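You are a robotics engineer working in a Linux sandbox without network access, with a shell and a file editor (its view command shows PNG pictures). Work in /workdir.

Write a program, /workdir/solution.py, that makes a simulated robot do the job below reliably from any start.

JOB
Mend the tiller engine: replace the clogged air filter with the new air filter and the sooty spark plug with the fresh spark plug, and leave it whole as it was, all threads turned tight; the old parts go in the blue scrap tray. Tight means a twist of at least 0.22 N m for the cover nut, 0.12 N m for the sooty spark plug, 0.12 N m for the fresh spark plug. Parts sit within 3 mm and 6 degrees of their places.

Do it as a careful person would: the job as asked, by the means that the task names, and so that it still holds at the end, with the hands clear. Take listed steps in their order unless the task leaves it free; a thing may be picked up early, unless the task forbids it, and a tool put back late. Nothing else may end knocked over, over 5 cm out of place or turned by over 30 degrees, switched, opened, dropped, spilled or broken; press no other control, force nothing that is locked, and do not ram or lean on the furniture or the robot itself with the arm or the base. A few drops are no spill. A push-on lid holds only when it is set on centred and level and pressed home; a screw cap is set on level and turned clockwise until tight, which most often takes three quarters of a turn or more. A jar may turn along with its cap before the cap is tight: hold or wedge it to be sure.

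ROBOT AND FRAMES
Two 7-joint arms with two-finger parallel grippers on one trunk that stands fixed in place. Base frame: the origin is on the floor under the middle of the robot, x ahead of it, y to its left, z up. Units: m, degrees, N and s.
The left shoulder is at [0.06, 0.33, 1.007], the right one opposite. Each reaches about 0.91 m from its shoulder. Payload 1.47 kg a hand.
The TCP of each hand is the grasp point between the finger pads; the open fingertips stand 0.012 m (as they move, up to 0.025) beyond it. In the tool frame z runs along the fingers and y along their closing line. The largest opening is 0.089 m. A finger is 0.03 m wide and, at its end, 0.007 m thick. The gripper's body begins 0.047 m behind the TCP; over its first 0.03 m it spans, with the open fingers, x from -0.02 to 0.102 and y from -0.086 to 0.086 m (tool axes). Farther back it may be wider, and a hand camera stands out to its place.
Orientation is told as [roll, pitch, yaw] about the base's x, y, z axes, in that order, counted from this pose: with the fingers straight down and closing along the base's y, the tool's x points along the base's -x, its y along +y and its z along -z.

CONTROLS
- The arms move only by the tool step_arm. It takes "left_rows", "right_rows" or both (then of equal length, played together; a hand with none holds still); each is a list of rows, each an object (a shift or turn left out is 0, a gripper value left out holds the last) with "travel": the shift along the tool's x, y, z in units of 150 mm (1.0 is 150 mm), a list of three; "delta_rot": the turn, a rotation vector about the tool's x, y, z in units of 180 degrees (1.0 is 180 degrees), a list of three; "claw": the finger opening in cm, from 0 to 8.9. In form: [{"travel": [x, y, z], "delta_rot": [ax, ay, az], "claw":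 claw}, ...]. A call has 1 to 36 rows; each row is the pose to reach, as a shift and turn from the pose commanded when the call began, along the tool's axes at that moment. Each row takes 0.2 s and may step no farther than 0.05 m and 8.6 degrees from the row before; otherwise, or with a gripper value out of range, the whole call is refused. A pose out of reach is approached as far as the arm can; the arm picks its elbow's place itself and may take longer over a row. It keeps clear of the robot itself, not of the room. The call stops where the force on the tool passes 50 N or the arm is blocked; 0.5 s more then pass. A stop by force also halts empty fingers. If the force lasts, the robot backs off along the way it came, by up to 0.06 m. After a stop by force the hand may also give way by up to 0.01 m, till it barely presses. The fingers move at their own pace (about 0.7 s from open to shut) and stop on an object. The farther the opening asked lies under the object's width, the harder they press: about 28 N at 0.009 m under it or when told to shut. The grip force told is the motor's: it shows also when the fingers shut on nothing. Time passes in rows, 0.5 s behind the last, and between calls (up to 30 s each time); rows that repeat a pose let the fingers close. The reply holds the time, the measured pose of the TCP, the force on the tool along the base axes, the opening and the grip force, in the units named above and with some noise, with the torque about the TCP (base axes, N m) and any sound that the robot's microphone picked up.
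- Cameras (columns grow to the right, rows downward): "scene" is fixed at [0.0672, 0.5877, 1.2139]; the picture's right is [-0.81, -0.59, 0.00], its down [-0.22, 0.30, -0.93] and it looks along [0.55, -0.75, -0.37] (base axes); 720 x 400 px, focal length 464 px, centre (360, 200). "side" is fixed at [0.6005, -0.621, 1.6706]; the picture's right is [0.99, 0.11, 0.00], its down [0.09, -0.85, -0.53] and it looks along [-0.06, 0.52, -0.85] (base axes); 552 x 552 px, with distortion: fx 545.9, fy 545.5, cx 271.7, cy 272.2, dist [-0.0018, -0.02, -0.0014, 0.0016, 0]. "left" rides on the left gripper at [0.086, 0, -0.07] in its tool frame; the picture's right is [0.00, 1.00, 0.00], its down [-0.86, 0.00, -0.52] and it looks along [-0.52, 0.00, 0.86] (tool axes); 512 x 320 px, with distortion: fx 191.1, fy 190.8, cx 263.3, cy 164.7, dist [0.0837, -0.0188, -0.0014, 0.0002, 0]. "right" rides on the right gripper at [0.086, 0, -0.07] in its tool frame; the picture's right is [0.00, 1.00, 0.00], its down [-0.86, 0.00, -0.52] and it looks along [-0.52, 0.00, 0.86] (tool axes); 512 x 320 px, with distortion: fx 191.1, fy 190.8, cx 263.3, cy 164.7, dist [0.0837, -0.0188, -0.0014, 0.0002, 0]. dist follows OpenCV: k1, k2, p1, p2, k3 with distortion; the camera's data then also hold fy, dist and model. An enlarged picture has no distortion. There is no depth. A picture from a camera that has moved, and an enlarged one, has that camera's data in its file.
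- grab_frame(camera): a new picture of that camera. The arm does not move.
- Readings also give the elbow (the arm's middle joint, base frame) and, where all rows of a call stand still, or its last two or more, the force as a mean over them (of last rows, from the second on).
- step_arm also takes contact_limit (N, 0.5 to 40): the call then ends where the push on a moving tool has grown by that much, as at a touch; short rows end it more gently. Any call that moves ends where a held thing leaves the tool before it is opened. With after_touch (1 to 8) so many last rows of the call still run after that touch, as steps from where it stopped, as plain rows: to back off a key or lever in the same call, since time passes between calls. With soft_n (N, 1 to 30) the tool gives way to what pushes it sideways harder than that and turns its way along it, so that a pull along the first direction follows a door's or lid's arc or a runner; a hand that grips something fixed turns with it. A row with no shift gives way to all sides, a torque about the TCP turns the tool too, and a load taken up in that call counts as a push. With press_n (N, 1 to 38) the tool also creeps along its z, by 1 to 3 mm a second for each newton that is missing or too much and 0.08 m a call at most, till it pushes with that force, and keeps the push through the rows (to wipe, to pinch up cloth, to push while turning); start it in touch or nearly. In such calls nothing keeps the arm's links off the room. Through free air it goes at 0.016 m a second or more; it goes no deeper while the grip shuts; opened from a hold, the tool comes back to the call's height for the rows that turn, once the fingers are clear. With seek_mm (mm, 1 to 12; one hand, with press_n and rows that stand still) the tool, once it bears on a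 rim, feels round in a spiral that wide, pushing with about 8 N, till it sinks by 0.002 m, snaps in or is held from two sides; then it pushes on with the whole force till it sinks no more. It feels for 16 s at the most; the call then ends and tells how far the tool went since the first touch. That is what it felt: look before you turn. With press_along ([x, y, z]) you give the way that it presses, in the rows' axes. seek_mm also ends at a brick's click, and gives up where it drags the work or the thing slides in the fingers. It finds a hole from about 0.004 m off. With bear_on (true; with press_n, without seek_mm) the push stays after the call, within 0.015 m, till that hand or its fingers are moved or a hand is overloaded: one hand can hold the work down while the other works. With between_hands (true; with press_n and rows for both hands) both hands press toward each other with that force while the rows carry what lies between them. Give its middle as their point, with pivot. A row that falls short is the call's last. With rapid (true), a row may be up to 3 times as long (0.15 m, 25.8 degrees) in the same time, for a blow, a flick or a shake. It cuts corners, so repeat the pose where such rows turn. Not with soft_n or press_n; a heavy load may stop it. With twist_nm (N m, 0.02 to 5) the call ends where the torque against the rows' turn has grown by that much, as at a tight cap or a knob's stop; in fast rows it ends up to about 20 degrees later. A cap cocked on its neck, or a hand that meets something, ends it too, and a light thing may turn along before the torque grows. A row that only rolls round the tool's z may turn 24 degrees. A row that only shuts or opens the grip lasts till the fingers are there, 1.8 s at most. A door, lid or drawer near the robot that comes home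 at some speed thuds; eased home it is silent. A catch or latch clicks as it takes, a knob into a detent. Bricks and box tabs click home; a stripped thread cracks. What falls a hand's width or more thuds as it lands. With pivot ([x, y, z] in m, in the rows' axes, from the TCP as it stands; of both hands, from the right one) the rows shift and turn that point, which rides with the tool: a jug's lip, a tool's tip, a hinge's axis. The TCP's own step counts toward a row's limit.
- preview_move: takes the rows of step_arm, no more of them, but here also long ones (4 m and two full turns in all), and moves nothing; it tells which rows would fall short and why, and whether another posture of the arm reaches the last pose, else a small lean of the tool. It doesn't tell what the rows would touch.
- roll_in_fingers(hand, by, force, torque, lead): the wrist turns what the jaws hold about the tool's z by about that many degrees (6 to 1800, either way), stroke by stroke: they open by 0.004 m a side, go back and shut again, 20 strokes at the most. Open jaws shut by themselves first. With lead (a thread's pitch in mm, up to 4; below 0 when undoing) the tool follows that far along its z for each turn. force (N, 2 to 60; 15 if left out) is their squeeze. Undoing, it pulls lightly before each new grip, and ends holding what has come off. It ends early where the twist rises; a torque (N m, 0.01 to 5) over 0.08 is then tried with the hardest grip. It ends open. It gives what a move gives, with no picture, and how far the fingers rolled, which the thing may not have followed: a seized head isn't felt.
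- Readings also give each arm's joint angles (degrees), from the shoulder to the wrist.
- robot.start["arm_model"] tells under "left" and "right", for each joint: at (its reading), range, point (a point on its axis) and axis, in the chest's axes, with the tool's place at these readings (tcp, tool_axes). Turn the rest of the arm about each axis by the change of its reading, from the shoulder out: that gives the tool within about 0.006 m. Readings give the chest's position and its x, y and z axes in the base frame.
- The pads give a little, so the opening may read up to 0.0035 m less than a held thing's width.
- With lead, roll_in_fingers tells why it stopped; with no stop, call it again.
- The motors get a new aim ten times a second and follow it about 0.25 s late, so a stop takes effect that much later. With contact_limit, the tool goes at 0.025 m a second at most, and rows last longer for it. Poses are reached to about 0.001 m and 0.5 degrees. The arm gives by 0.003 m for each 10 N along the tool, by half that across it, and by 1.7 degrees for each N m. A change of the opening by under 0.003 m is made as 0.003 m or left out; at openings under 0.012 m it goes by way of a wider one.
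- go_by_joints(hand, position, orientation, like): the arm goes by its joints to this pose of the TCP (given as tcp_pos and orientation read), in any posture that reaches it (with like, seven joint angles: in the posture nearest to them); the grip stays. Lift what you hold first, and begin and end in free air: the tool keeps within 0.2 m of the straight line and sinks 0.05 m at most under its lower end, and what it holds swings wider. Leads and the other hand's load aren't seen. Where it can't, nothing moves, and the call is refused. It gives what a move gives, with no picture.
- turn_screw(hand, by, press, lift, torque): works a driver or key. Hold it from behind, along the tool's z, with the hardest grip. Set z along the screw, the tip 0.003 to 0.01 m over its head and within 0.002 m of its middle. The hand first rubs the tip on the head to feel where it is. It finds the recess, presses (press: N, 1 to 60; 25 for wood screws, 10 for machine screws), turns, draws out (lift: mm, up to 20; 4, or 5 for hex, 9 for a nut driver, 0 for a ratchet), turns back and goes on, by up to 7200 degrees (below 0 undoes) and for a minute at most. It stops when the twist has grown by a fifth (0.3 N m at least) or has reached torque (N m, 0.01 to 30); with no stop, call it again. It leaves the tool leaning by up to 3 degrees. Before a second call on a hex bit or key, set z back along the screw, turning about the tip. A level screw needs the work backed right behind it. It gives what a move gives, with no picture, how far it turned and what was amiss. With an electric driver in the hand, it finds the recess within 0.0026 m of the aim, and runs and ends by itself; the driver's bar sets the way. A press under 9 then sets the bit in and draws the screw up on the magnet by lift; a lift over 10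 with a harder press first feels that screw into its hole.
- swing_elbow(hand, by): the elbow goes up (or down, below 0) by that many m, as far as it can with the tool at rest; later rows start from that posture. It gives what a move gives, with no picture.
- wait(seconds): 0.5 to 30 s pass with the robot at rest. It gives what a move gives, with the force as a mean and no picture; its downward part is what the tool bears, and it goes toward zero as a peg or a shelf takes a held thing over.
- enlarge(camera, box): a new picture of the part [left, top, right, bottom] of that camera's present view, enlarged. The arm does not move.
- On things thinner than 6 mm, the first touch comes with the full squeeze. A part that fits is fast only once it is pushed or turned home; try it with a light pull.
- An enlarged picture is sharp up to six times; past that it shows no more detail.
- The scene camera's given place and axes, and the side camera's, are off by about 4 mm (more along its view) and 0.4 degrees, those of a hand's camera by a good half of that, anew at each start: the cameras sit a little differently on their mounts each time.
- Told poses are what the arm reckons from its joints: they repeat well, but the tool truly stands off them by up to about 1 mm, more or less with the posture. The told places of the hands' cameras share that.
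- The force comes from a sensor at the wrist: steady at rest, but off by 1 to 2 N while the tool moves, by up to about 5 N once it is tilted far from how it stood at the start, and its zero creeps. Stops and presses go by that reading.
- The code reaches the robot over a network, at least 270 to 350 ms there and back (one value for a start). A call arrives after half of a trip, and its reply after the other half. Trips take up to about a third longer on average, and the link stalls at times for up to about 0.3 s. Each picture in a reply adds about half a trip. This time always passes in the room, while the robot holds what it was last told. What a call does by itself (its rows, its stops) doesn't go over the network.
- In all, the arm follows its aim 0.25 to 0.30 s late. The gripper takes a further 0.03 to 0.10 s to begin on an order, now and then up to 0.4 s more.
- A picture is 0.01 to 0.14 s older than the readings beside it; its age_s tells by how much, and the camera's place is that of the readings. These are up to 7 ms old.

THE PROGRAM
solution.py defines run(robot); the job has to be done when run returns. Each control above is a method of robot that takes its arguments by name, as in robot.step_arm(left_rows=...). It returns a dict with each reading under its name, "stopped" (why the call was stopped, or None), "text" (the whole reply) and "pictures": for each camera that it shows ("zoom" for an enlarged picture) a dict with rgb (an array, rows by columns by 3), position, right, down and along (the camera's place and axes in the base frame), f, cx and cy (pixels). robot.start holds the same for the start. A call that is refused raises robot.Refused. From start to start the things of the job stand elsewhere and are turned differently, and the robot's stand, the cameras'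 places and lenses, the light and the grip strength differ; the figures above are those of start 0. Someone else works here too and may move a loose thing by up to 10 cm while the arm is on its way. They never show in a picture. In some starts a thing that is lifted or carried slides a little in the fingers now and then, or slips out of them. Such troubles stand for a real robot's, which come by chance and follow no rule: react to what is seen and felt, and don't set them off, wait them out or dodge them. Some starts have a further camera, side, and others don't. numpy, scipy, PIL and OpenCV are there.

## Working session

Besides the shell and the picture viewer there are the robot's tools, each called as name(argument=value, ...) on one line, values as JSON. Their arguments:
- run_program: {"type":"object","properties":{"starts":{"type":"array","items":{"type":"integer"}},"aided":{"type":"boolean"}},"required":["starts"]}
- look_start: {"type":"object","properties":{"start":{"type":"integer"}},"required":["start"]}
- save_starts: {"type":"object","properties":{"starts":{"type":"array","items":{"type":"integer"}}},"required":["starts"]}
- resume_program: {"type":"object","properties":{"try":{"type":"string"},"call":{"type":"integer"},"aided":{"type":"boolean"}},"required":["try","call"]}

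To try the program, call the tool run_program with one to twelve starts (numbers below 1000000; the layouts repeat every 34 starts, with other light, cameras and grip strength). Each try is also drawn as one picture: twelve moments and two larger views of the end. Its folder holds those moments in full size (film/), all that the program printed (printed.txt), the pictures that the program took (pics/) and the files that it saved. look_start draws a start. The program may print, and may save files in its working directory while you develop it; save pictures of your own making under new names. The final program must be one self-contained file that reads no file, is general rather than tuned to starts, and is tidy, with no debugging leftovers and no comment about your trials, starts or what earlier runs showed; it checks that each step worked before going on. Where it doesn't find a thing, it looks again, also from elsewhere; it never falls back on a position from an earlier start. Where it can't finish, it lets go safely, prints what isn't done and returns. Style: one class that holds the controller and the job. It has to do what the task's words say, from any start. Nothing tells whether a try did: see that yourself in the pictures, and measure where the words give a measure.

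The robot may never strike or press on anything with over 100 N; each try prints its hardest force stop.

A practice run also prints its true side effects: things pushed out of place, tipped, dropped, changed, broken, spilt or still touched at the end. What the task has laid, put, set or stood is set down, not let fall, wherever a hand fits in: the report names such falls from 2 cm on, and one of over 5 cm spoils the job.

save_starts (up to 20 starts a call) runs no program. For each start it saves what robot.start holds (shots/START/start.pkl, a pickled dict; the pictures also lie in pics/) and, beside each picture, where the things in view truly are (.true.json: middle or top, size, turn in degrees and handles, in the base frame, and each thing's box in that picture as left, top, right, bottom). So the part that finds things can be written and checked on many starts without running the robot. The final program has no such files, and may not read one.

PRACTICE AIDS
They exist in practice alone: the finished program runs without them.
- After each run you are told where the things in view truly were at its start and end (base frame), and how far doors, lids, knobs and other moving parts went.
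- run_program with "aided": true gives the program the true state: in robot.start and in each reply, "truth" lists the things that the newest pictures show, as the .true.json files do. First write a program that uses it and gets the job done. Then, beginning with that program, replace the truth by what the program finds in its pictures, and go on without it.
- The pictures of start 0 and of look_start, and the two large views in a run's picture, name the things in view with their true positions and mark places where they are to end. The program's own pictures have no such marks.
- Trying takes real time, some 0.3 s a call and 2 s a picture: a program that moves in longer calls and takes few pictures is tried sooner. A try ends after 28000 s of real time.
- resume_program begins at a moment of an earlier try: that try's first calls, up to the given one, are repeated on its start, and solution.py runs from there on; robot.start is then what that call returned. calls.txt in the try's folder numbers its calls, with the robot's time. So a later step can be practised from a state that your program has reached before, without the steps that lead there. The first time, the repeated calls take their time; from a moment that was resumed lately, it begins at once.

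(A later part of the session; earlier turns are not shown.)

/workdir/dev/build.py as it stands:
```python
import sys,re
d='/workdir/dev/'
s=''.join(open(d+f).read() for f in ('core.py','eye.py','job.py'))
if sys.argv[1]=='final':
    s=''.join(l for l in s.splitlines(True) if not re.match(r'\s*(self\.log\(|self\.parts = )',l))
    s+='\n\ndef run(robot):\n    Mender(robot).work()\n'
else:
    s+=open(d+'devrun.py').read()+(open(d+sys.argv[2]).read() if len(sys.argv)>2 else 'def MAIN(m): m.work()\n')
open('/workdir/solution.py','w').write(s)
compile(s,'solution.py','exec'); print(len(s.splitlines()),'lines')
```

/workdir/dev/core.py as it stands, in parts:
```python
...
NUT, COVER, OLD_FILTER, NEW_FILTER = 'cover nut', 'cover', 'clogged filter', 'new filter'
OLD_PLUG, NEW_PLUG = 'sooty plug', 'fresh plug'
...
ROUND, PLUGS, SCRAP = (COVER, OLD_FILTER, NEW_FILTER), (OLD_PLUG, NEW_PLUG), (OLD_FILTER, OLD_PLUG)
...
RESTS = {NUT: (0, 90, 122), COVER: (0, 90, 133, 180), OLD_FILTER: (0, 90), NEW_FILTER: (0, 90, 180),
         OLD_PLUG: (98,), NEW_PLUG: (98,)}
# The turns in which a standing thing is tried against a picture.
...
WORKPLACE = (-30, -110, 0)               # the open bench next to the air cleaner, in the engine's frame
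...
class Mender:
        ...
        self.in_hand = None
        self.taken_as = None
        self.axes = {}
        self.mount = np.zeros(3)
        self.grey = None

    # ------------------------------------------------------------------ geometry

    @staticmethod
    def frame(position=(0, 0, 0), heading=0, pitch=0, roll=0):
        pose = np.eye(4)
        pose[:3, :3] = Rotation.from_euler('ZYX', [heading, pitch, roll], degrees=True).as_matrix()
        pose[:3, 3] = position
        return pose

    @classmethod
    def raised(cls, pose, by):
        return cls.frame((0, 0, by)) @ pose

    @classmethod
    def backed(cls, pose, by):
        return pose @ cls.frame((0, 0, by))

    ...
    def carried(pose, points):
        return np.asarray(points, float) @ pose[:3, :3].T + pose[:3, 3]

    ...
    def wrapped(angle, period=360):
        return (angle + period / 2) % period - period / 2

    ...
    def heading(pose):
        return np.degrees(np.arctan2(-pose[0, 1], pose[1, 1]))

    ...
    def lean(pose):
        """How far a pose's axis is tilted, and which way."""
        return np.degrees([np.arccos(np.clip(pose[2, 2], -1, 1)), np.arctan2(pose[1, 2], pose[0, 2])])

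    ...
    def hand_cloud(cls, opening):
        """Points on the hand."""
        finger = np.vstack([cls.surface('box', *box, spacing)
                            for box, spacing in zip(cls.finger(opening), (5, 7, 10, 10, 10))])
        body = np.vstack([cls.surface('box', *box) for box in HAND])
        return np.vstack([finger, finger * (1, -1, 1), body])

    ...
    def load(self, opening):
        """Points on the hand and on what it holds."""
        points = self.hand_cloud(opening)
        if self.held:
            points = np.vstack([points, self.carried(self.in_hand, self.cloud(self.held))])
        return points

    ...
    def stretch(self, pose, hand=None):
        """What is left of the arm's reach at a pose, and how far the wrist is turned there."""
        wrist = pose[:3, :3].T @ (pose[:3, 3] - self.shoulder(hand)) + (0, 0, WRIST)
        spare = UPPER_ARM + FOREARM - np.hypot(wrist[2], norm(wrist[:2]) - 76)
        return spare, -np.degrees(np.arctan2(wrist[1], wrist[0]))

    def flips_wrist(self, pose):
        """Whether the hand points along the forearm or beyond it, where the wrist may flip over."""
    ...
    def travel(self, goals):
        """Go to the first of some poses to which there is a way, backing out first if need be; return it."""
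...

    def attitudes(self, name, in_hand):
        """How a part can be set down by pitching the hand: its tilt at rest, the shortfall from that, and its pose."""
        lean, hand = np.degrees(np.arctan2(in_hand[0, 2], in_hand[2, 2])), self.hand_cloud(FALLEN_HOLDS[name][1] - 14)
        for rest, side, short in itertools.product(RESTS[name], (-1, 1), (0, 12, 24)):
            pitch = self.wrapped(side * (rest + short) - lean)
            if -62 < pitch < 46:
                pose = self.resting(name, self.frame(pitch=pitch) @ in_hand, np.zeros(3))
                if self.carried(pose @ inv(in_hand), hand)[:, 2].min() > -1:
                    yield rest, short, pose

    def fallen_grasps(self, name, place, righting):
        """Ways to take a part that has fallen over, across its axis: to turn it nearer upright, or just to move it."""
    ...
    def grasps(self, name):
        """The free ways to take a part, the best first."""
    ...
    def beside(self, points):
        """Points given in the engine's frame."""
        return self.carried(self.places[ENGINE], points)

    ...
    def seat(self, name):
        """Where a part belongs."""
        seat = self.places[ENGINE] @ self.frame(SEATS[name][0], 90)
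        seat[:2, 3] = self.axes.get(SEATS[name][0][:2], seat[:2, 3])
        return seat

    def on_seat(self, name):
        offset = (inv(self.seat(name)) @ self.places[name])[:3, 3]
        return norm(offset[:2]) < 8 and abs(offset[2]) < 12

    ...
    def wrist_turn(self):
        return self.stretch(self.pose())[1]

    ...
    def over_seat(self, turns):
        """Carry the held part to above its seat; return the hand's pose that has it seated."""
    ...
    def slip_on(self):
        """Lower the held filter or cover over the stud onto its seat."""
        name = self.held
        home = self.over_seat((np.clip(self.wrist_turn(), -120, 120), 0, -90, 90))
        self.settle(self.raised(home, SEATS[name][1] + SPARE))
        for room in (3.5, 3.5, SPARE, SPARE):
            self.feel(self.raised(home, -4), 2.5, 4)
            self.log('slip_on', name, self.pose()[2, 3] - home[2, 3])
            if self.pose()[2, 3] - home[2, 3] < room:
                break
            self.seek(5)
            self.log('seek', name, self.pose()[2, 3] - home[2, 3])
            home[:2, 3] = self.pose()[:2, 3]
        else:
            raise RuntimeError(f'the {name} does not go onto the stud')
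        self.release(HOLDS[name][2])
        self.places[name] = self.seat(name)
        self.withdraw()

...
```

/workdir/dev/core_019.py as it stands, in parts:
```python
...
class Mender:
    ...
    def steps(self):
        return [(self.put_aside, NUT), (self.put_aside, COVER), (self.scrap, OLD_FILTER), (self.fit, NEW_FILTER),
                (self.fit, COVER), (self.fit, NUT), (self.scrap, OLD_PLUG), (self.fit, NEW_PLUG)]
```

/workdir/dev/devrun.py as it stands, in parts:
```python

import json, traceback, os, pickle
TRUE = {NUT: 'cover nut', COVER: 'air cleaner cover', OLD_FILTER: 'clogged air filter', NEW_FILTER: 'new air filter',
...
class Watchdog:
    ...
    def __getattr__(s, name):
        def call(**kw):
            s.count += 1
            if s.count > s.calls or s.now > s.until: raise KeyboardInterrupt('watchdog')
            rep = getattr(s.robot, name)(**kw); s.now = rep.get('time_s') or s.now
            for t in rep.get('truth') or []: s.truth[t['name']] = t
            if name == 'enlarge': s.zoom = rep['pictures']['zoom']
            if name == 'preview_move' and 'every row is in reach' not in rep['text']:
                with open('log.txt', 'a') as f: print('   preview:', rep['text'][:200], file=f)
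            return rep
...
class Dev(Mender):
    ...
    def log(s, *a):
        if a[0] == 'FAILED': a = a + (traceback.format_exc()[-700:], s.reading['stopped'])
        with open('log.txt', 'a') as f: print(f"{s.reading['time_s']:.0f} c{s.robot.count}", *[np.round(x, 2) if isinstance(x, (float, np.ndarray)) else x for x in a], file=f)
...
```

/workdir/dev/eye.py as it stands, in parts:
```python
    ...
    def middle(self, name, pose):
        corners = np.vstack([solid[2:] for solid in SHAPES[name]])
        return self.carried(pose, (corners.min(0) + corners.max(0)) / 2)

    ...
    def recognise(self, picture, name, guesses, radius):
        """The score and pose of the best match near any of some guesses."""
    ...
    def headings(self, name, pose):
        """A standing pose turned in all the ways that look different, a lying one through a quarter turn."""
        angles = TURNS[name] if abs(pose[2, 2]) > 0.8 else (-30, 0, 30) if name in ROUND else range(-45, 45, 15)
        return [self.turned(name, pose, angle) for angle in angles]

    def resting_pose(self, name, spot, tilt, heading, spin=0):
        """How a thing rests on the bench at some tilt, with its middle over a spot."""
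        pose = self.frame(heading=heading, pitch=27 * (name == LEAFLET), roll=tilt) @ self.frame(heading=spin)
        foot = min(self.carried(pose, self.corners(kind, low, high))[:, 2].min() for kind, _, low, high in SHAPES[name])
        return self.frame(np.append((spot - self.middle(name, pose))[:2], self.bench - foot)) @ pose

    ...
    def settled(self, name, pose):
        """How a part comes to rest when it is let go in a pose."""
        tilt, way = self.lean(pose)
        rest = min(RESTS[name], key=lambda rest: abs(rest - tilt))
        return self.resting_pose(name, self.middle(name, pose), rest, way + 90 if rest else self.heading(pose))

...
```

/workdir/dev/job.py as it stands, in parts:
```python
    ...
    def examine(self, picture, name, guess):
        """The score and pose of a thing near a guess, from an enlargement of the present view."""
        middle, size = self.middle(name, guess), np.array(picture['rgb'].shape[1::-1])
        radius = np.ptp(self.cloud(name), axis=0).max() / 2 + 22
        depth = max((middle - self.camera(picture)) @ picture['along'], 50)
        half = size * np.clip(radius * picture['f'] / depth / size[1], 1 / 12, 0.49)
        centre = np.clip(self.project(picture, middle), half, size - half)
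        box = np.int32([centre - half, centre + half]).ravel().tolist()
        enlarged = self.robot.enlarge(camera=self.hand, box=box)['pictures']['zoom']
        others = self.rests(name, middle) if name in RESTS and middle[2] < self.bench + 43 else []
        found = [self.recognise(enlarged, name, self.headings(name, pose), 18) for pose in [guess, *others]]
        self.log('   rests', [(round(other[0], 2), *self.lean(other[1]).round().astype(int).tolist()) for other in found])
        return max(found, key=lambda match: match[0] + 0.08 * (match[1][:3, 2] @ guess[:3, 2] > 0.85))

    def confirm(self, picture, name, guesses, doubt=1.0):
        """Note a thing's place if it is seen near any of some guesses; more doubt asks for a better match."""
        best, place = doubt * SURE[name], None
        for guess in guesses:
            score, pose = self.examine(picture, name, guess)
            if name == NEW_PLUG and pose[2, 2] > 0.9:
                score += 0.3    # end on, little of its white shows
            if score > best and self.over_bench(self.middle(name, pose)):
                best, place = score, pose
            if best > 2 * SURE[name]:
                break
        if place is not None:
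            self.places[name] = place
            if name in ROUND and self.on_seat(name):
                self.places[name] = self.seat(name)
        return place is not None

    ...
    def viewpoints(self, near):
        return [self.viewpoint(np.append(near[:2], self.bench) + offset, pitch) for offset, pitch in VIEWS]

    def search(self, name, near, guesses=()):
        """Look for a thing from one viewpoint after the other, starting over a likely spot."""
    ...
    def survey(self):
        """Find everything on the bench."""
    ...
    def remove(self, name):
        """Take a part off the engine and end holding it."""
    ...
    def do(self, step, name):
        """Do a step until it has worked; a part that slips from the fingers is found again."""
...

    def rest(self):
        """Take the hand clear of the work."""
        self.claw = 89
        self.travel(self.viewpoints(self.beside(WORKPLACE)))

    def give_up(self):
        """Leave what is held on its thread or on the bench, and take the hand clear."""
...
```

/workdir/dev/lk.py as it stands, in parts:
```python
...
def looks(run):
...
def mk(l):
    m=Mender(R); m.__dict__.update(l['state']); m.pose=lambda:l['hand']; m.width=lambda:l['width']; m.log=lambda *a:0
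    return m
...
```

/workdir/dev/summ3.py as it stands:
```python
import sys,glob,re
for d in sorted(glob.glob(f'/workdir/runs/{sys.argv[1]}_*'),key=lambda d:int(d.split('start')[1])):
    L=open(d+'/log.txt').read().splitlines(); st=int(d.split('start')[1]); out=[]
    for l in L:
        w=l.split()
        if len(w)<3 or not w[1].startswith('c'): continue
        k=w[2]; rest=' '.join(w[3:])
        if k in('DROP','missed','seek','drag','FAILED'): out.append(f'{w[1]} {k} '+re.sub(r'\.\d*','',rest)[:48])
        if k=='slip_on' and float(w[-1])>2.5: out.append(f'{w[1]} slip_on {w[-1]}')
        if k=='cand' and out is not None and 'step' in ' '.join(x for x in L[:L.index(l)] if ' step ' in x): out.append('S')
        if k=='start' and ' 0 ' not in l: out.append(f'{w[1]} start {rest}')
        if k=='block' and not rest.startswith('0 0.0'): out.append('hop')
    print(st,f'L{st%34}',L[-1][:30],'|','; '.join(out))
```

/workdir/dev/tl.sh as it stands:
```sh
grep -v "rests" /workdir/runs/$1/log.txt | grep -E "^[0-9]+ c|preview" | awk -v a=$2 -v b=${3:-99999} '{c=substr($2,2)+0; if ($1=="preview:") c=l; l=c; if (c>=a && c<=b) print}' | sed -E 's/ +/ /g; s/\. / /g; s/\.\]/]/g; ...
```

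View /workdir/runs/033_start100/pics/451_right.png

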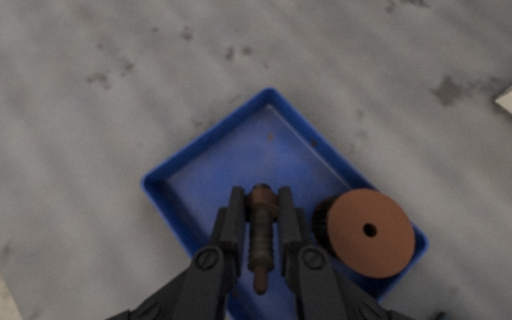

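```bash
cd /workdir/dev; cat lk.py; cat > t12.py <<'E'
from lk import *
import itertools
for run,c in (('032_start95',465),('032_start95',588),('032_start67',527)):
    l=[l for l in looks(run) if l['call']==c][0]; m=mk(l); m.reading={'chest position':[0,0,1.007]}
    name=l['name']; m.places[name]=l['pose']; m.pose=lambda:l['hand']
    P=l['pose']
    print(run,c,'hand',m.lean(l['hand']).round(),m.heading(l['hand']).round())
    opts=list(m.fallen_grasps(name,P,True)); print(len(opts),'righting options')
    for cost,pose,op in sorted(opts,key=lambda o:o[0]):
        pitch=np.degrees(np.arcsin(-pose[2,0]))
        pts=m.carried(pose,m.hand_cloud(op))
        print('  ',round(cost),round(pitch),round(m.heading(pose)),np.round(m.stretch(pose)),m.flips_wrist(pose),m.flips_wrist(m.backed(pose,55)),round(pts[:,2].min()-m.bench,1),[(r,s) for r,s,_ in m.attitudes(name,inv(pose)@P)])
    g,op=next(m.grasps(name)); print('chosen',np.degrees(np.arcsin(-g[2,0])),m.heading(g))
E
OMP_NUM_THREADS=1 python t12.py
```

```text
import sys,json,time,pickle,glob,os; sys.path.insert(0,'/workdir/dev')
from util import *
exec(''.join(open('/workdir/dev/'+f).read() for f in ('core.py','eye.py','job.py')))
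cv2.setNumThreads(1)
SHAPES['x']=[('box',None,(0,0,0),(1,1,1))]
class R: start=None
def looks(run):
    d=glob.glob(f'/workdir/runs/{run}')[0]; L=pickle.load(open(d+'/looks.pkl','rb')); zs={}
    for f in sorted(glob.glob(d+'/pics/*_zoom.json')):
        j=json.load(open(f)); zs.setdefault((tuple(np.round(j['position'],4)),round(j['f']),round(j['cx']),round(j['cy']),tuple(np.round(j['along'],3))),[]).append(f[:-5])
    for l in L:
        j=l['zoom']; fs=zs.get((tuple(np.round(j['position'],4)),round(j['f']),round(j['cx']),round(j['cy']),tuple(np.round(j['along'],3))))
        l['file']=fs and (fs.pop(0) if len(fs)>1 else fs[0]); l['run']=os.path.basename(d)
        if fs is not None:
            n=int(os.path.basename(l['file'])[:3]); l['full']=max(g for g in glob.glob(f'{d}/pics/*_{l["state"]["hand"]}.png') if int(os.path.basename(g)[:3])<n)[:-4]
    return L
def mk(l):
    m=Mender(R); m.__dict__.update(l['state']); m.pose=lambda:l['hand']; m.width=lambda:l['width']; m.log=lambda *a:0
    return m
def overlay(m,pic,name,pose,im=None,col=(0,255,0)):
    im=pic['rgb'][:,:,::-1].copy() if im is None else im
    for c,o in m.outlines(pic,SHAPES[name],pose): cv2.polylines(im,[np.int32(o*16)],True,col,1,cv2.LINE_AA,4)
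    return im
if __name__=='__main__':
    ims=[]
    for a in sys.argv[1:]:
        run,c=a.split(':')
        for c in c.split(','):
            l=[l for l in looks(run) if l['call']==int(c)][0]; m=mk(l); pic=load(l['file'])
            ims.append(cv2.resize(overlay(m,pic,l['name'],l['pose']),(340,212),interpolation=cv2.INTER_AREA))
    cv2.imwrite('/workdir/dev/m1.png',vcat([hcat(ims[i:i+3]) for i in range(0,len(ims),3)]))
032_start95 465 hand [30.  3.] 3.0
10 righting options
   42 -56 1 [353.  -8.] True True 1.5 [(0, 24), (90, 0), (90, 12), (90, 24), (122, 0)]
   101 -36 1 [342.  -2.] True True 2.2 [(90, 0), (90, 12), (90, 24), (122, 0), (122, 12), (122, 24)]
   104 -46 1 [356.  -4.] True True 1.8 [(90, 0), (90, 12), (90, 24), (122, 0), (122, 12)]
   117 30 -179 [328. 178.] False False 2.3 [(90, 0), (90, 12), (90, 24), (122, 0), (122, 12)]
   119 36 -179 [342. 178.] True True 2.2 [(90, 0), (90, 12), (90, 24), (122, 0)]
   121 45 -179 [355. 177.] True True -1.8 [(90, 0), (90, 12), (90, 24)]
   123 30 1 [82. -1.] False False 2.3 [(90, 24), (122, 0), (122, 12), (122, 24)]
   125 36 1 [54. -1.] False False 2.2 [(90, 24), (122, 0), (122, 12), (122, 24)]
   131 -36 -179 [ 54. 179.] False False 2.2 [(90, 12), (90, 24), (122, 0), (122, 12), (122, 24)]
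   146 -46 -179 [  8. 179.] False False 1.8 [(90, 24), (122, 0), (122, 12), (122, 24)]
chosen 29.999999999999993 1.4999999999999718
032_start95 588 hand [30.  3.] 3.0
10 righting options
   42 -56 3 [416.  -7.] True True 1.5 [(0, 24), (90, 0), (90, 12), (90, 24), (122, 0)]
   101 -36 3 [420.  -1.] True True 2.2 [(90, 0), (90, 12), (90, 24), (122, 0), (122, 12), (122, 24)]
   104 -46 3 [427.  -2.] True True 1.8 [(90, 0), (90, 12), (90, 24), (122, 0), (122, 12)]
   117 30 -177 [407. 179.] True False 2.3 [(90, 0), (90, 12), (90, 24), (122, 0), (122, 12)]
   119 36 -177 [420. 179.] True True 2.2 [(90, 0), (90, 12), (90, 24), (122, 0)]
   121 45 -177 [427. 178.] True True -1.8 [(90, 0), (90, 12), (90, 24)]
   123 30 3 [164.  -0.] False False 2.3 [(90, 24), (122, 0), (122, 12), (122, 24)]
   125 36 3 [135.  -0.] False False 2.2 [(90, 24), (122, 0), (122, 12), (122, 24)]
   131 -36 -177 [135. 180.] False False 2.2 [(90, 12), (90, 24), (122, 0), (122, 12), (122, 24)]
   146 -46 -177 [ 89. 180.] False False 1.8 [(90, 24), (122, 0), (122, 12), (122, 24)]
chosen 29.999999999999993 3.0
032_start67 527 hand [ 30. -95.] -95.0
10 righting options
   53 -56 -96 [  20. -120.] False False 1.5 [(0, 24), (90, 0), (90, 12), (90, 24), (122, 0)]
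   105 30 84 [83. 63.] False False 2.3 [(90, 0), (90, 12), (90, 24), (122, 0), (122, 12)]
   107 36 84 [69. 62.] False False 2.2 [(90, 0), (90, 12), (90, 24), (122, 0)]
   110 45 84 [47. 61.] False False -1.8 [(90, 0), (90, 12), (90, 24)]
   113 -36 -96 [  69. -118.] False False 2.2 [(90, 0), (90, 12), (90, 24), (122, 0), (122, 12), (122, 24)]
   116 -46 -96 [  45. -119.] False False 1.8 [(90, 0), (90, 12), (90, 24), (122, 0), (122, 12)]
   122 -36 84 [166.  89.] False False 2.2 [(90, 12), (90, 24), (122, 0), (122, 12), (122, 24)]
   132 30 -96 [165. -95.] False False 2.3 [(90, 24), (122, 0), (122, 12), (122, 24)]
   134 36 -96 [166. -91.] False False 2.2 [(90, 24), (122, 0), (122, 12), (122, 24)]
   137 -46 84 [165.  95.] False False 1.8 [(90, 24), (122, 0), (122, 12), (122, 24)]
chosen 30.000000000000004 -96.10000000000004
```

```bash
cd /workdir; grep -n "step\|FAILED" runs/032_start90/log.txt | head; sh dev/tl.sh 032_start90 380 900 70 | grep -v "shut 18.0"
```

```text
36:59 c40 step 0 sooty plug
55:197 c116 step 1 fresh plug
122:570 c335 step 2 cover nut
142:734 c441 step 3 cover nut
160:918 c509 FAILED the cover nut does not take on its thread aceback (most recent call last):
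162:    try: m.do(step, name)
165:    try: do(s, step, name)
168:    s.log('step', s.nstep, name); super().do(step, name)
171:    if step(name):
c432 free cover nut 1880.96 [ 600.06 -131.94]
c433 low cover nut [ 55 -99 0] 159
c436 DROP cover nut [ 640.77 -295.02 830.93]
c440 cand cover nut [0.73, 0.23, 0.23, 0.21]
c441 see cover nut 2.19 at [ 641 -290 750] h 103 shift 1.2 err [ 0.7 -0.1] yaw -77.0 tilt 0
c441 step 3 cover nut
c445 see cover nut 2.09 at [ 643 -290 750] h 103 shift 1.4 err [-0.7 0.2] yaw -77.0 tilt 0
c450 low cover nut [ 55 -99 0] 50
c454 DROP cover nut [ 655.58 -230.7 883.5 ]
c458 cand cover nut [1.04, 0.27, 0.25, 0.22]
c459 see cover nut 2.02 at [ 693 -235 750] h 172 shift 1.4 err [-0.2 -0.5] yaw -8.0 tilt 180
c463 see cover nut 1.38 at [ 688 -233 750] h 166 shift 6.0 err [ 5.2 -3.1] yaw -8.0 tilt 180
c467 shut 17.5
c468 low cover nut [ 55 -99 0] 50
c477 start cover nut 0 -0.5
c486 start cover nut 1.5 1.1
c493 start cover nut -1.5 -0.6
c501 start cover nut 3 0.8
c506 start cover nut -3 -0.4
c509 FAILED the cover nut does not take on its thread aceback (most recent call last):
c512 END
```

```bash
cd /workdir; grep -n "step\|FAILED" runs/032_start80/log.txt | head; sh dev/tl.sh 032_start80 100 400 50; grep -n -i "stop" runs/032_start80/calls.txt | head
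```

```text
36:56 c39 step 0 sooty plug
59:193 c117 step 1 fresh plug
200:536 c328 FAILED the fresh plug is nowhere to be seen lution.py", line 1487, in MAIN
201:    try: m.do(step, name)
204:    try: do(s, step, name)
207:    s.log('step', s.nstep, name); super().do(step, name)
219:536 c328 step 2 cover nut
239:704 c436 step 3 cover nut
c100 shut 20.7
c103 free sooty plug 2071.13 [600.21 38.28]
c107 see tray 1.19 at [608 266 754] h 1 shift 1.6 err [2.4 4.3] yaw -90.0 tilt None
c109 DROP sooty plug [620.48 281.97 782.58]
c113 cand sooty plug [0.62, 0.56, 0.48, 0.46]
c114 see sooty plug 1.47 at [570 235 750] h [ 98 -136] shift 3.0 err [ 1.1 -0.4] yaw 147.0 tilt 98
c115 see sooty plug 0.17 at [664 67 750] h [98 87] shift 9.6 err [-93.3 168.1] yaw 147.0 tilt 98
c116 see sooty plug 0.3 at [851 250 750] h [98 14] shift 10.0 err [-280 -15.1] yaw 147.0 tilt 98
c117 see sooty plug 0.25 at [532 67 750] h [98 93] shift 35.0 err [ 39.4 168.3] yaw 147.0 tilt 98
c117 step 1 fresh plug
c121 see block 1.87 at [ 549 -220 752] h 0 shift 0.7
c125 see fresh plug 1.11 at [473 -73 749] h [ 98 101] shift 1.6 err [-0.1 2.6] yaw -168.0 tilt 98
c133 shut 24.1
c142 see fresh plug 1.18 at [ 504 -356 749] h [98 -4] shift 2.2 err [0.3 0.5] yaw 86.0 tilt 98
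c154 shut 12.9
c158 level [ -11 33 -7 125 88 84 -157] [0.259, -0.3761, 1.223]
c163 block 0 0.0 1.08
c170 block -1 1.73 0.81
c177 block -1 -1.73 10.26
c181 back [ 24 12 -11 117 3 51 -62] [0.1661, -0.2949, 1.283]
c185 see fresh plug 0.63 at [ 551 -221 787] h 163 shift 2.1 err [-0.6 -0.5] yaw 162.0 tilt 0
c191 shut 20.7
c192 low fresh plug [-128 49 0] 75
c193 DROP fresh plug [ 500.03 -103.85 855.2 ]
c197 cand fresh plug [0.52, 0.51, 0.31, 0.3]
c198 see fresh plug 0.19 at [ 396 -567 749] h [ 98 -91] shift 47.6 err [ 65.4 408.7] yaw 88.0 tilt 98
c199 see fresh plug 1.05 at [ 459 -157 749] h [ 98 -15] shift 17.6 err [ 2.4 -1 ] yaw 88.0 tilt 98
c200 see fresh plug -0.03 at [490 214 749] h [ 98 -83] shift 19.3 err [ -29.1 -372.3] yaw 88.0 tilt 98
c201 see fresh plug 0.41 at [409 -7 749] h [98 92] shift 15.5 err [ 52.4 -150.8] yaw 88.0 tilt 98
c205 see block 1.87 at [ 549 -220 752] h 0 shift 0.3
c209 see fresh plug 1.15 at [ 461 -158 749] h [ 98 -15] shift 2.2 err [ 0.5 -0.1] yaw 88.0 tilt 98
c219 shut 12.9
c223 level [ -27 33 10 125 83 76 -158] [0.2449, -0.414, 1.2241]
c229 block 0 0.0 9.82
c233 back [ 7 12 6 117 -2 51 -58] [0.1691, -0.3111, 1.2831]
c237 see fresh plug 0.66 at [ 549 -220 787] h 163 shift 0.5 err [-0.5 0 ] yaw 103.0 tilt 0
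c243 shut 20.7
c244 low fresh plug [-128 49 0] 75
c247 DROP fresh plug [496.12 -21.28 910.2 ]
c251 cand fresh plug [0.51, 0.39, 0.34, 0.32]
c252 see fresh plug 0.17 at [ 437 -550 749] h [ 98 -95] shift 4.3 err [ 35.2 513.5] yaw -129.0 tilt 0
c253 see fresh plug 0.3 at [471 -33 749] h [ 98 -98] shift 3.3 err [ 1.4 -4.1] yaw -129.0 tilt 0
c254 see fresh plug 0.29 at [ 640 -323 749] h [ 98 -56] shift 5.0 err [-168.5 286.1] yaw -129.0 tilt 0
c255 see fresh plug 0.29 at [ 641 -323 749] h [ 98 -56] shift 27.4 err [-168.8 286.3] yaw -129.0 tilt 0
c258 cand fresh plug [0.51, 0.48, 0.39, 0.31]
c259 see fresh plug 0.17 at [ 410 -542 749] h [ 98 -92] shift 32.7 err [ 62.3 504.8] yaw -129.0 tilt 0
c260 see fresh plug 0.47 at [470 -39 749] h [98 81] shift 1.4 err [2.3 1.6] yaw -129.0 tilt 0
c261 see fresh plug 0.04 at [532 222 749] h [98 38] shift 40.2 err [ -59.8 -258.6] yaw -129.0 tilt 0
c262 see fresh plug 0.16 at [523 -73 749] h [98 88] shift 3.3 err [-51 35.7] yaw -129.0 tilt 0
c265 cand fresh plug [0.48, 0.4, 0.4, 0.38]
```

```bash
cd /workdir; ls runs/033_start100/pics | head -30 | tr '\n' ' '; echo; for r in runs/028_start36 $(ls -d runs/02[0-3]_* | head -8); do echo $r $(grep "see cover " $r/log.txt | grep -v nut | sed -E 's/.*yaw ([-0-9.]+).*/\1/' | tr '\n' ' '); done
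```

```text
000_left.json 000_left.png 000_right.json 000_right.png 000_scene.json 000_scene.png 000_side.json 000_side.png 008_right.json 008_right.png 009_right.json 009_right.png 010_zoom.json 010_zoom.png 012_zoom.json 012_zoom.png 013_zoom.json 013_zoom.png 014_zoom.json 014_zoom.png 015_right.json 015_right.png 016_zoom.json 016_zoom.png 020_right.json 020_right.png 021_zoom.json 021_zoom.png 025_right.json 025_right.png 
runs/028_start36 -90.0 -113.0 -113.0 -81.0
runs/020_start10
runs/020_start13
runs/020_start19
runs/020_start21
runs/020_start24
runs/020_start25
runs/020_start26
runs/020_start29
```

View /workdir/start0/pics/000_scene.png

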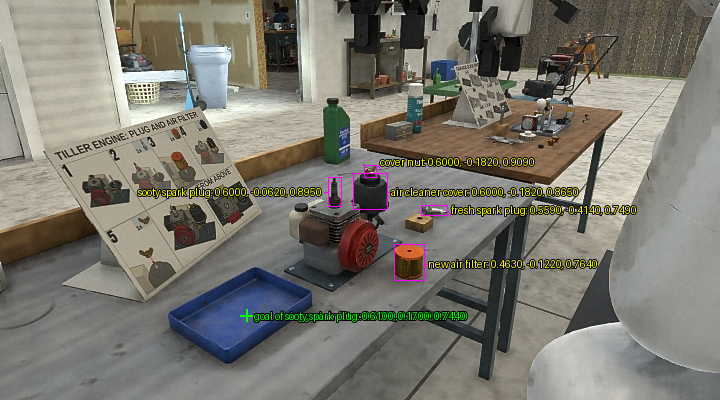

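```bash
cd /workdir; python - <<'E'
import cv2,glob,json
for f in sorted(glob.glob('runs/033_start100/pics/0[01]*_zoom.png')): print(f, cv2.imread(f).shape, json.load(open(f[:-3]+'json'))['f'])
E
ls runs/00*/pics/*zoom.png 2>/dev/null | head -20; ls pics | head
```

```text
runs/033_start100/pics/010_zoom.png (320, 512, 3) 203.8
runs/033_start100/pics/012_zoom.png (320, 512, 3) 203.8
runs/033_start100/pics/013_zoom.png (320, 512, 3) 203.8
runs/033_start100/pics/014_zoom.png (320, 512, 3) 203.8
runs/033_start100/pics/016_zoom.png (320, 512, 3) 569.8
runs/003_start2/pics/001_zoom.png
runs/003_start2/pics/002_zoom.png
runs/003_start2/pics/003_zoom.png
runs/003_start2/pics/004_zoom.png
runs/003_start2/pics/005_zoom.png
runs/003_start2/pics/009_zoom.png
runs/003_start2/pics/010_zoom.png
runs/003_start2/pics/013_zoom.png
runs/004_start2/pics/034_zoom.png
runs/004_start2/pics/041_zoom.png
runs/005_start2/pics/012_zoom.png
runs/005_start2/pics/028_zoom.png
runs/005_start2/pics/044_zoom.png
runs/005_start2/pics/061_zoom.png
runs/005_start2/pics/077_zoom.png
runs/005_start2/pics/093_zoom.png
runs/005_start2/pics/108_zoom.png
runs/005_start2/pics/123_zoom.png
runs/005_start2/pics/139_zoom.png
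runs/005_start2/pics/154_zoom.png
```

View /workdir/runs/033_start100/pics/010_zoom.png

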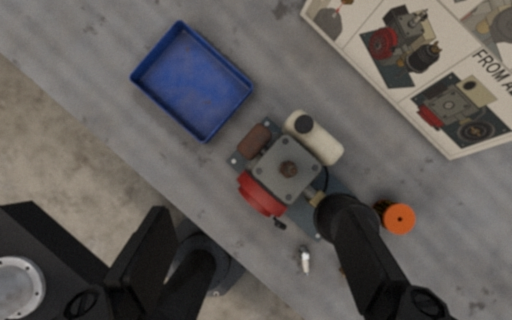

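```bash
cd /workdir; python - <<'E'
import cv2,glob,json,numpy as np
ims=[cv2.imread(f) for f in sorted(glob.glob('runs/003_start2/pics/00[1-5]_zoom.png'))]
print([i.shape for i in ims])
ims=[cv2.resize(i,(int(i.shape[1]*300/i.shape[0]),300)) for i in ims]
cv2.imwrite('dev/m1.png',np.hstack(ims)[:,:1900])
E
```

```text
[(400, 720, 3), (400, 720, 3), (400, 720, 3), (400, 720, 3), (400, 720, 3)]
```

View /workdir/dev/m1.png

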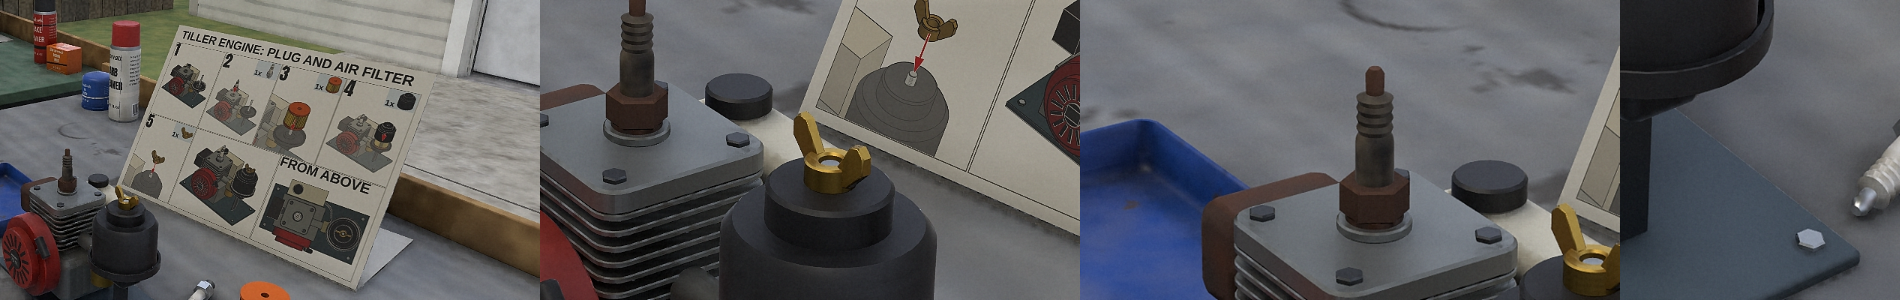

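```bash
cd /workdir/dev; cat > t13.py <<'E'
from lk import *
import sys
res={OLD_PLUG:[],NEW_PLUG:[]}
for d in sorted(glob.glob('/workdir/runs/032_*'))[int(sys.argv[1])::2]:
    run=os.path.basename(d)
    for l in looks(run):
        if l['name'] not in PLUGS or not l['file'] or not l['truth']: continue
        m=mk(l); name=l['name']; mid=m.middle(name,l['guess'])
        if mid[2]>m.bench+43: continue
        pic=load(l['file']); sc,P=m.recognise(pic,name,m.headings(name,m.resting_pose(name,mid,0,0)),18)
        t=l['truth']; e=norm((np.array(t['centre'])*1000-m.middle(name,P))[:2])
        res[name].append((round(sc,2),round(l['score'],2),int(e),t['tilt'],run[9:],l['call']))
for k,v in res.items():
    print(k,len(v)); 
    print(' true upright',[x for x in sorted(v)[::-1] if x[3]<30 and x[2]<20][:14])
    print(' near other',[x for x in sorted(v)[::-1] if x[3]>=30 and x[2]<40][:6])
    print(' false',[x for x in sorted(v)[::-1] if x[2]>=40][:6])
E
(OMP_NUM_THREADS=1 python t13.py 0 > /tmp/a0 & OMP_NUM_THREADS=1 python t13.py 1 > /tmp/a1; wait); cat /tmp/a0 /tmp/a1
```

```text
sooty plug 41
 true upright []
 near other [(0.43, 1.47, 1, 98, '67', 117), (0.39, 1.47, 1, 98, '80', 114), (0.38, 1.5, 2, 98, '90', 115), (0.19, 1.65, 5, 98, '95', 124), (0.19, 1.26, 2, 98, '82', 136)]
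 false [(0.39, 0.39, 207, 52, '74', 128), (0.38, 0.49, 207, 52, '74', 162), (0.37, 0.44, 206, 52, '74', 164), (0.35, 0.35, 207, 52, '74', 131), (0.26, 0.31, 392, 52, '74', 123), (0.25, 0.49, 236, 52, '74', 137)]
fresh plug 137
 true upright [(1.54, 0.3, 1, 0, '80', 253), (1.54, 0.23, 1, 0, '80', 295), (1.52, 0.3, 1, 0, '80', 293), (1.4, 0.47, 1, 0, '80', 260), (1.37, 0.48, 1, 0, '80', 299), (1.21, 0.44, 2, 0, '80', 273), (1.19, 0.43, 3, 0, '80', 313), (1.16, 0.3, 0, 0, '80', 266), (1.14, 0.28, 0, 0, '80', 306), (1.08, 0.48, 5, 0, '80', 320), (0.97, 0.44, 5, 0, '80', 282), (0.97, 0.29, 3, 0, '80', 327), (0.93, 0.29, 3, 0, '80', 287)]
 near other [(0.8, 0.93, 3, 98, '90', 139), (0.79, 1.11, 6, 98, '95', 213), (0.77, 1.0, 4, 98, '67', 249), (0.75, 1.16, 2, 98, '82', 224), (0.75, 1.15, 1, 98, '74', 320), (0.71, 1.08, 3, 86, '67', 129)]
 false [(0.42, 0.61, 128, 98, '82', 165), (0.41, 0.61, 126, 98, '82', 166), (0.39, 0.46, 119, 86, '74', 247), (0.36, 0.4, 220, 98, '82', 164), (0.35, 0.57, 529, 0, '80', 323), (0.35, 0.53, 534, 0, '80', 280)]
sooty plug 42
 true upright [(1.93, 0.64, 1, 0, '70', 148)]
 near other [(0.72, 1.54, 6, 98, '81', 110), (0.65, 1.35, 7, 98, '75', 137), (0.64, 1.3, 7, 98, '75', 153), (0.63, 1.24, 0, 98, '75', 117), (0.62, 1.44, 7, 98, '87', 116), (0.62, 1.24, 0, 98, '75', 115)]
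 false [(0.21, 0.29, 548, 98, '93', 116), (0.2, 0.44, 113, 98, '75', 116), (0.18, 0.6, 44, 0, '70', 150), (0.18, 0.38, 367, 0, '70', 126), (0.16, 0.5, 135, 0, '70', 111), (0.16, 0.39, 381, 0, '70', 104)]
fresh plug 180
 true upright [(1.48, 0.45, 1, 0, '93', 204), (1.46, 0.45, 1, 0, '93', 163), (1.38, 0.57, 2, 0, '93', 219), (1.36, 0.57, 2, 0, '93', 177), (1.24, 0.28, 1, 0, '93', 170), (0.88, 0.41, 2, 0, '93', 225)]
 near other [(1.07, 1.2, 11, 98, '75', 41), (0.88, 1.3, 15, 98, '70', 33), (0.76, 1.14, 6, 98, '75', 270), (0.73, 1.12, 14, 98, '87', 126), (0.73, 0.98, 18, 98, '70', 166), (0.64, 1.21, 26, 98, '93', 140)]
 false [(0.47, 0.64, 405, 98, '81', 226), (0.45, 0.62, 405, 98, '81', 262), (0.45, 0.48, 238, 0, '93', 232), (0.45, 0.46, 237, 0, '93', 190), (0.44, 0.55, 366, 0, '93', 169), (0.43, 0.63, 381, 98, '81', 229)]
```

```bash
cd /workdir/dev; cp core.py core_033.py; cp job.py job_033.py; python - <<'E'
import re
c=open('core.py').read(); j=open('job.py').read()
def rep(s,a,b):
    assert s.count(a)==1,(s.count(a),a); return s.replace(a,b)
c=rep(c,"OLD_PLUG: (98,), NEW_PLUG: (98,)}","OLD_PLUG: (0, 98), NEW_PLUG: (0, 98)}")
c=rep(c,'''            pitch = self.wrapped(side * (rest + short) - lean)
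            if -62 < pitch < 46:
''','''            pitch = self.wrapped(side * (rest + short) - lean)
            if -62 < pitch < 46 and self.nearest_rest(name, rest + short) == rest:
''')
c=rep(c,'''    def attitudes(self, name, in_hand):
''','''    @staticmethod
    def nearest_rest(name, tilt):
        return min(RESTS[name], key=lambda rest: abs(rest - tilt))

    def attitudes(self, name, in_hand):
''')
c=rep(c,'''        """Lower the held filter or cover over the stud onto its seat."""
        name = self.held
        home = self.over_seat((np.clip(self.wrist_turn(), -120, 120), 0, -90, 90))
''','''        """Lower the held filter or cover over the stud onto its seat, the cover turned as it was."""
        name = self.held
        turn = self.stretch(self.seat(name) @ inv(self.in_hand))[1] if name == COVER else self.wrist_turn()
        home = self.over_seat((np.clip(turn, -120, 120), 0, -90, 90))
''')
open('core.py','w').write(c)
e=open('eye.py').read()
e=rep(e,"        rest = min(RESTS[name], key=lambda rest: abs(rest - tilt))\n","        rest = self.nearest_rest(name, tilt)\n")
open('eye.py','w').write(e)
j=rep(j,'''        found = [self.recognise(enlarged, name, self.headings(name, pose), 18) for pose in [guess, *others]]
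''','''        guesses = [guess, *(pose for pose in others if pose[2, 2] * guess[2, 2] < 0.99)]
        found = [self.recognise(enlarged, name, self.headings(name, pose), 18) for pose in guesses]
''')
j=rep(j,'''            if name == NEW_PLUG and pose[2, 2] > 0.9:
                score += 0.3    # end on, little of its white shows
''','''            if name == NEW_PLUG and pose[2, 2] > 0.9 and pose[2, 3] > self.bench + 5:
                score += 0.3    # end on in a hole, little of its white shows
''')
j=rep(j,"        self.travel(self.viewpoints(self.beside(WORKPLACE)))\n","        self.travel(self.viewpoints(self.beside((0, 160, 0))))\n")
open('job.py','w').write(j)
E
grep -n "def work" -A28 job.py
```

```text
264:    def work(self):
265-        """Do the whole job, or tell what is left of it."""
266-        steps = [(self.put_aside, NUT), (self.put_aside, COVER), (self.scrap, OLD_FILTER), (self.fit, NEW_FILTER),
267-                 (self.fit, COVER), (self.fit, NUT), (self.scrap, OLD_PLUG), (self.fit, NEW_PLUG)]
268-        troubles = (RuntimeError, InterruptedError, self.robot.Refused)
269-        try:
270-            self.survey()
271-            while steps:
272-                self.do(*steps[0])
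273-                steps.pop(0)
274-            self.rest()
275-            print('The engine is mended.')
276-        except troubles as trouble:
277-            self.log('FAILED', trouble)
278-            print(f'Stopped: {trouble}.')
279-            for step, name in steps:
280-                print(f"Not done: {step.__name__.replace('_', ' ')} the {name}.")
281-            try:
282-                self.give_up()
283-            except troubles as trouble:
284-                print(f'The hand is not clear: {trouble}.')
```

```bash
cd /workdir/dev; python - <<'E'
j=open('job.py').read()
def rep(s,a,b):
    assert s.count(a)==1,(s.count(a),a); return s.replace(a,b)
j=rep(j,'''    def rest(self):
''','''    def attempt(self, step, name):
        """Tell whether a step got done; an old part that is off the engine but astray does not hold up the rest."""
        try:
            self.do(step, name)
        except RuntimeError as trouble:
            if name not in SCRAP or self.held or name in self.places and self.on_seat(name):
                raise
            self.log('FAILED', trouble)
            print(f'Going on, though {trouble}.')
            return False
        return True

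    def rest(self):
''')
j=j[:j.index("        troubles = (RuntimeError")]+'''        troubles = (RuntimeError, InterruptedError, self.robot.Refused)
        try:
            self.survey()
            for step in steps.copy():
                if self.attempt(*step):
                    steps.remove(step)
            self.rest()
        except troubles as trouble:
            self.log('FAILED', trouble)
            print(f'Stopped: {trouble}.')
            try:
                self.give_up()
            except troubles as trouble:
                print(f'The hand is not clear: {trouble}.')
        undone = [f"Not done: {step.__name__.replace('_', ' ')} the {name}." for step, name in steps]
        print('\\n'.join(undone) or 'The engine is mended.')
'''
open('job.py','w').write(j)
d=open('devrun.py').read()
d=rep(d,'''            if name == 'enlarge':''','''            F = max([float(norm(rep.get(h + '_wrist_force') or [0])) for h in ('left', 'right')])
            if F > 22 or (rep.get('stopped') and not ({'contact_limit', 'twist_nm', 'seek_mm'} & set(kw))) or re.search(r'thud|crack|50 N', rep.get('text') or ''):
                with open('log.txt', 'a') as f: print(f'{s.now:.0f} c{s.count} FORCE', round(F), rep.get('stopped'), re.findall(r'[^.\\n]*(?:thud|crack)[^.\\n]*', rep['text']), [k for k in kw if 'rows' not in k], [fr.name for fr in traceback.extract_stack()[-6:-1]], file=f)
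            if name == 'enlarge':''')
d=d.replace('import json, traceback, os, pickle','import json, traceback, os, pickle, re')
open('devrun.py','w').write(d)
s=open('summ3.py').read()
s=s.replace("'drag','FAILED')","'drag','FAILED','FORCE')")
open('summ3.py','w').write(s)
E
python build.py dev
```

```text
1480 lines
```

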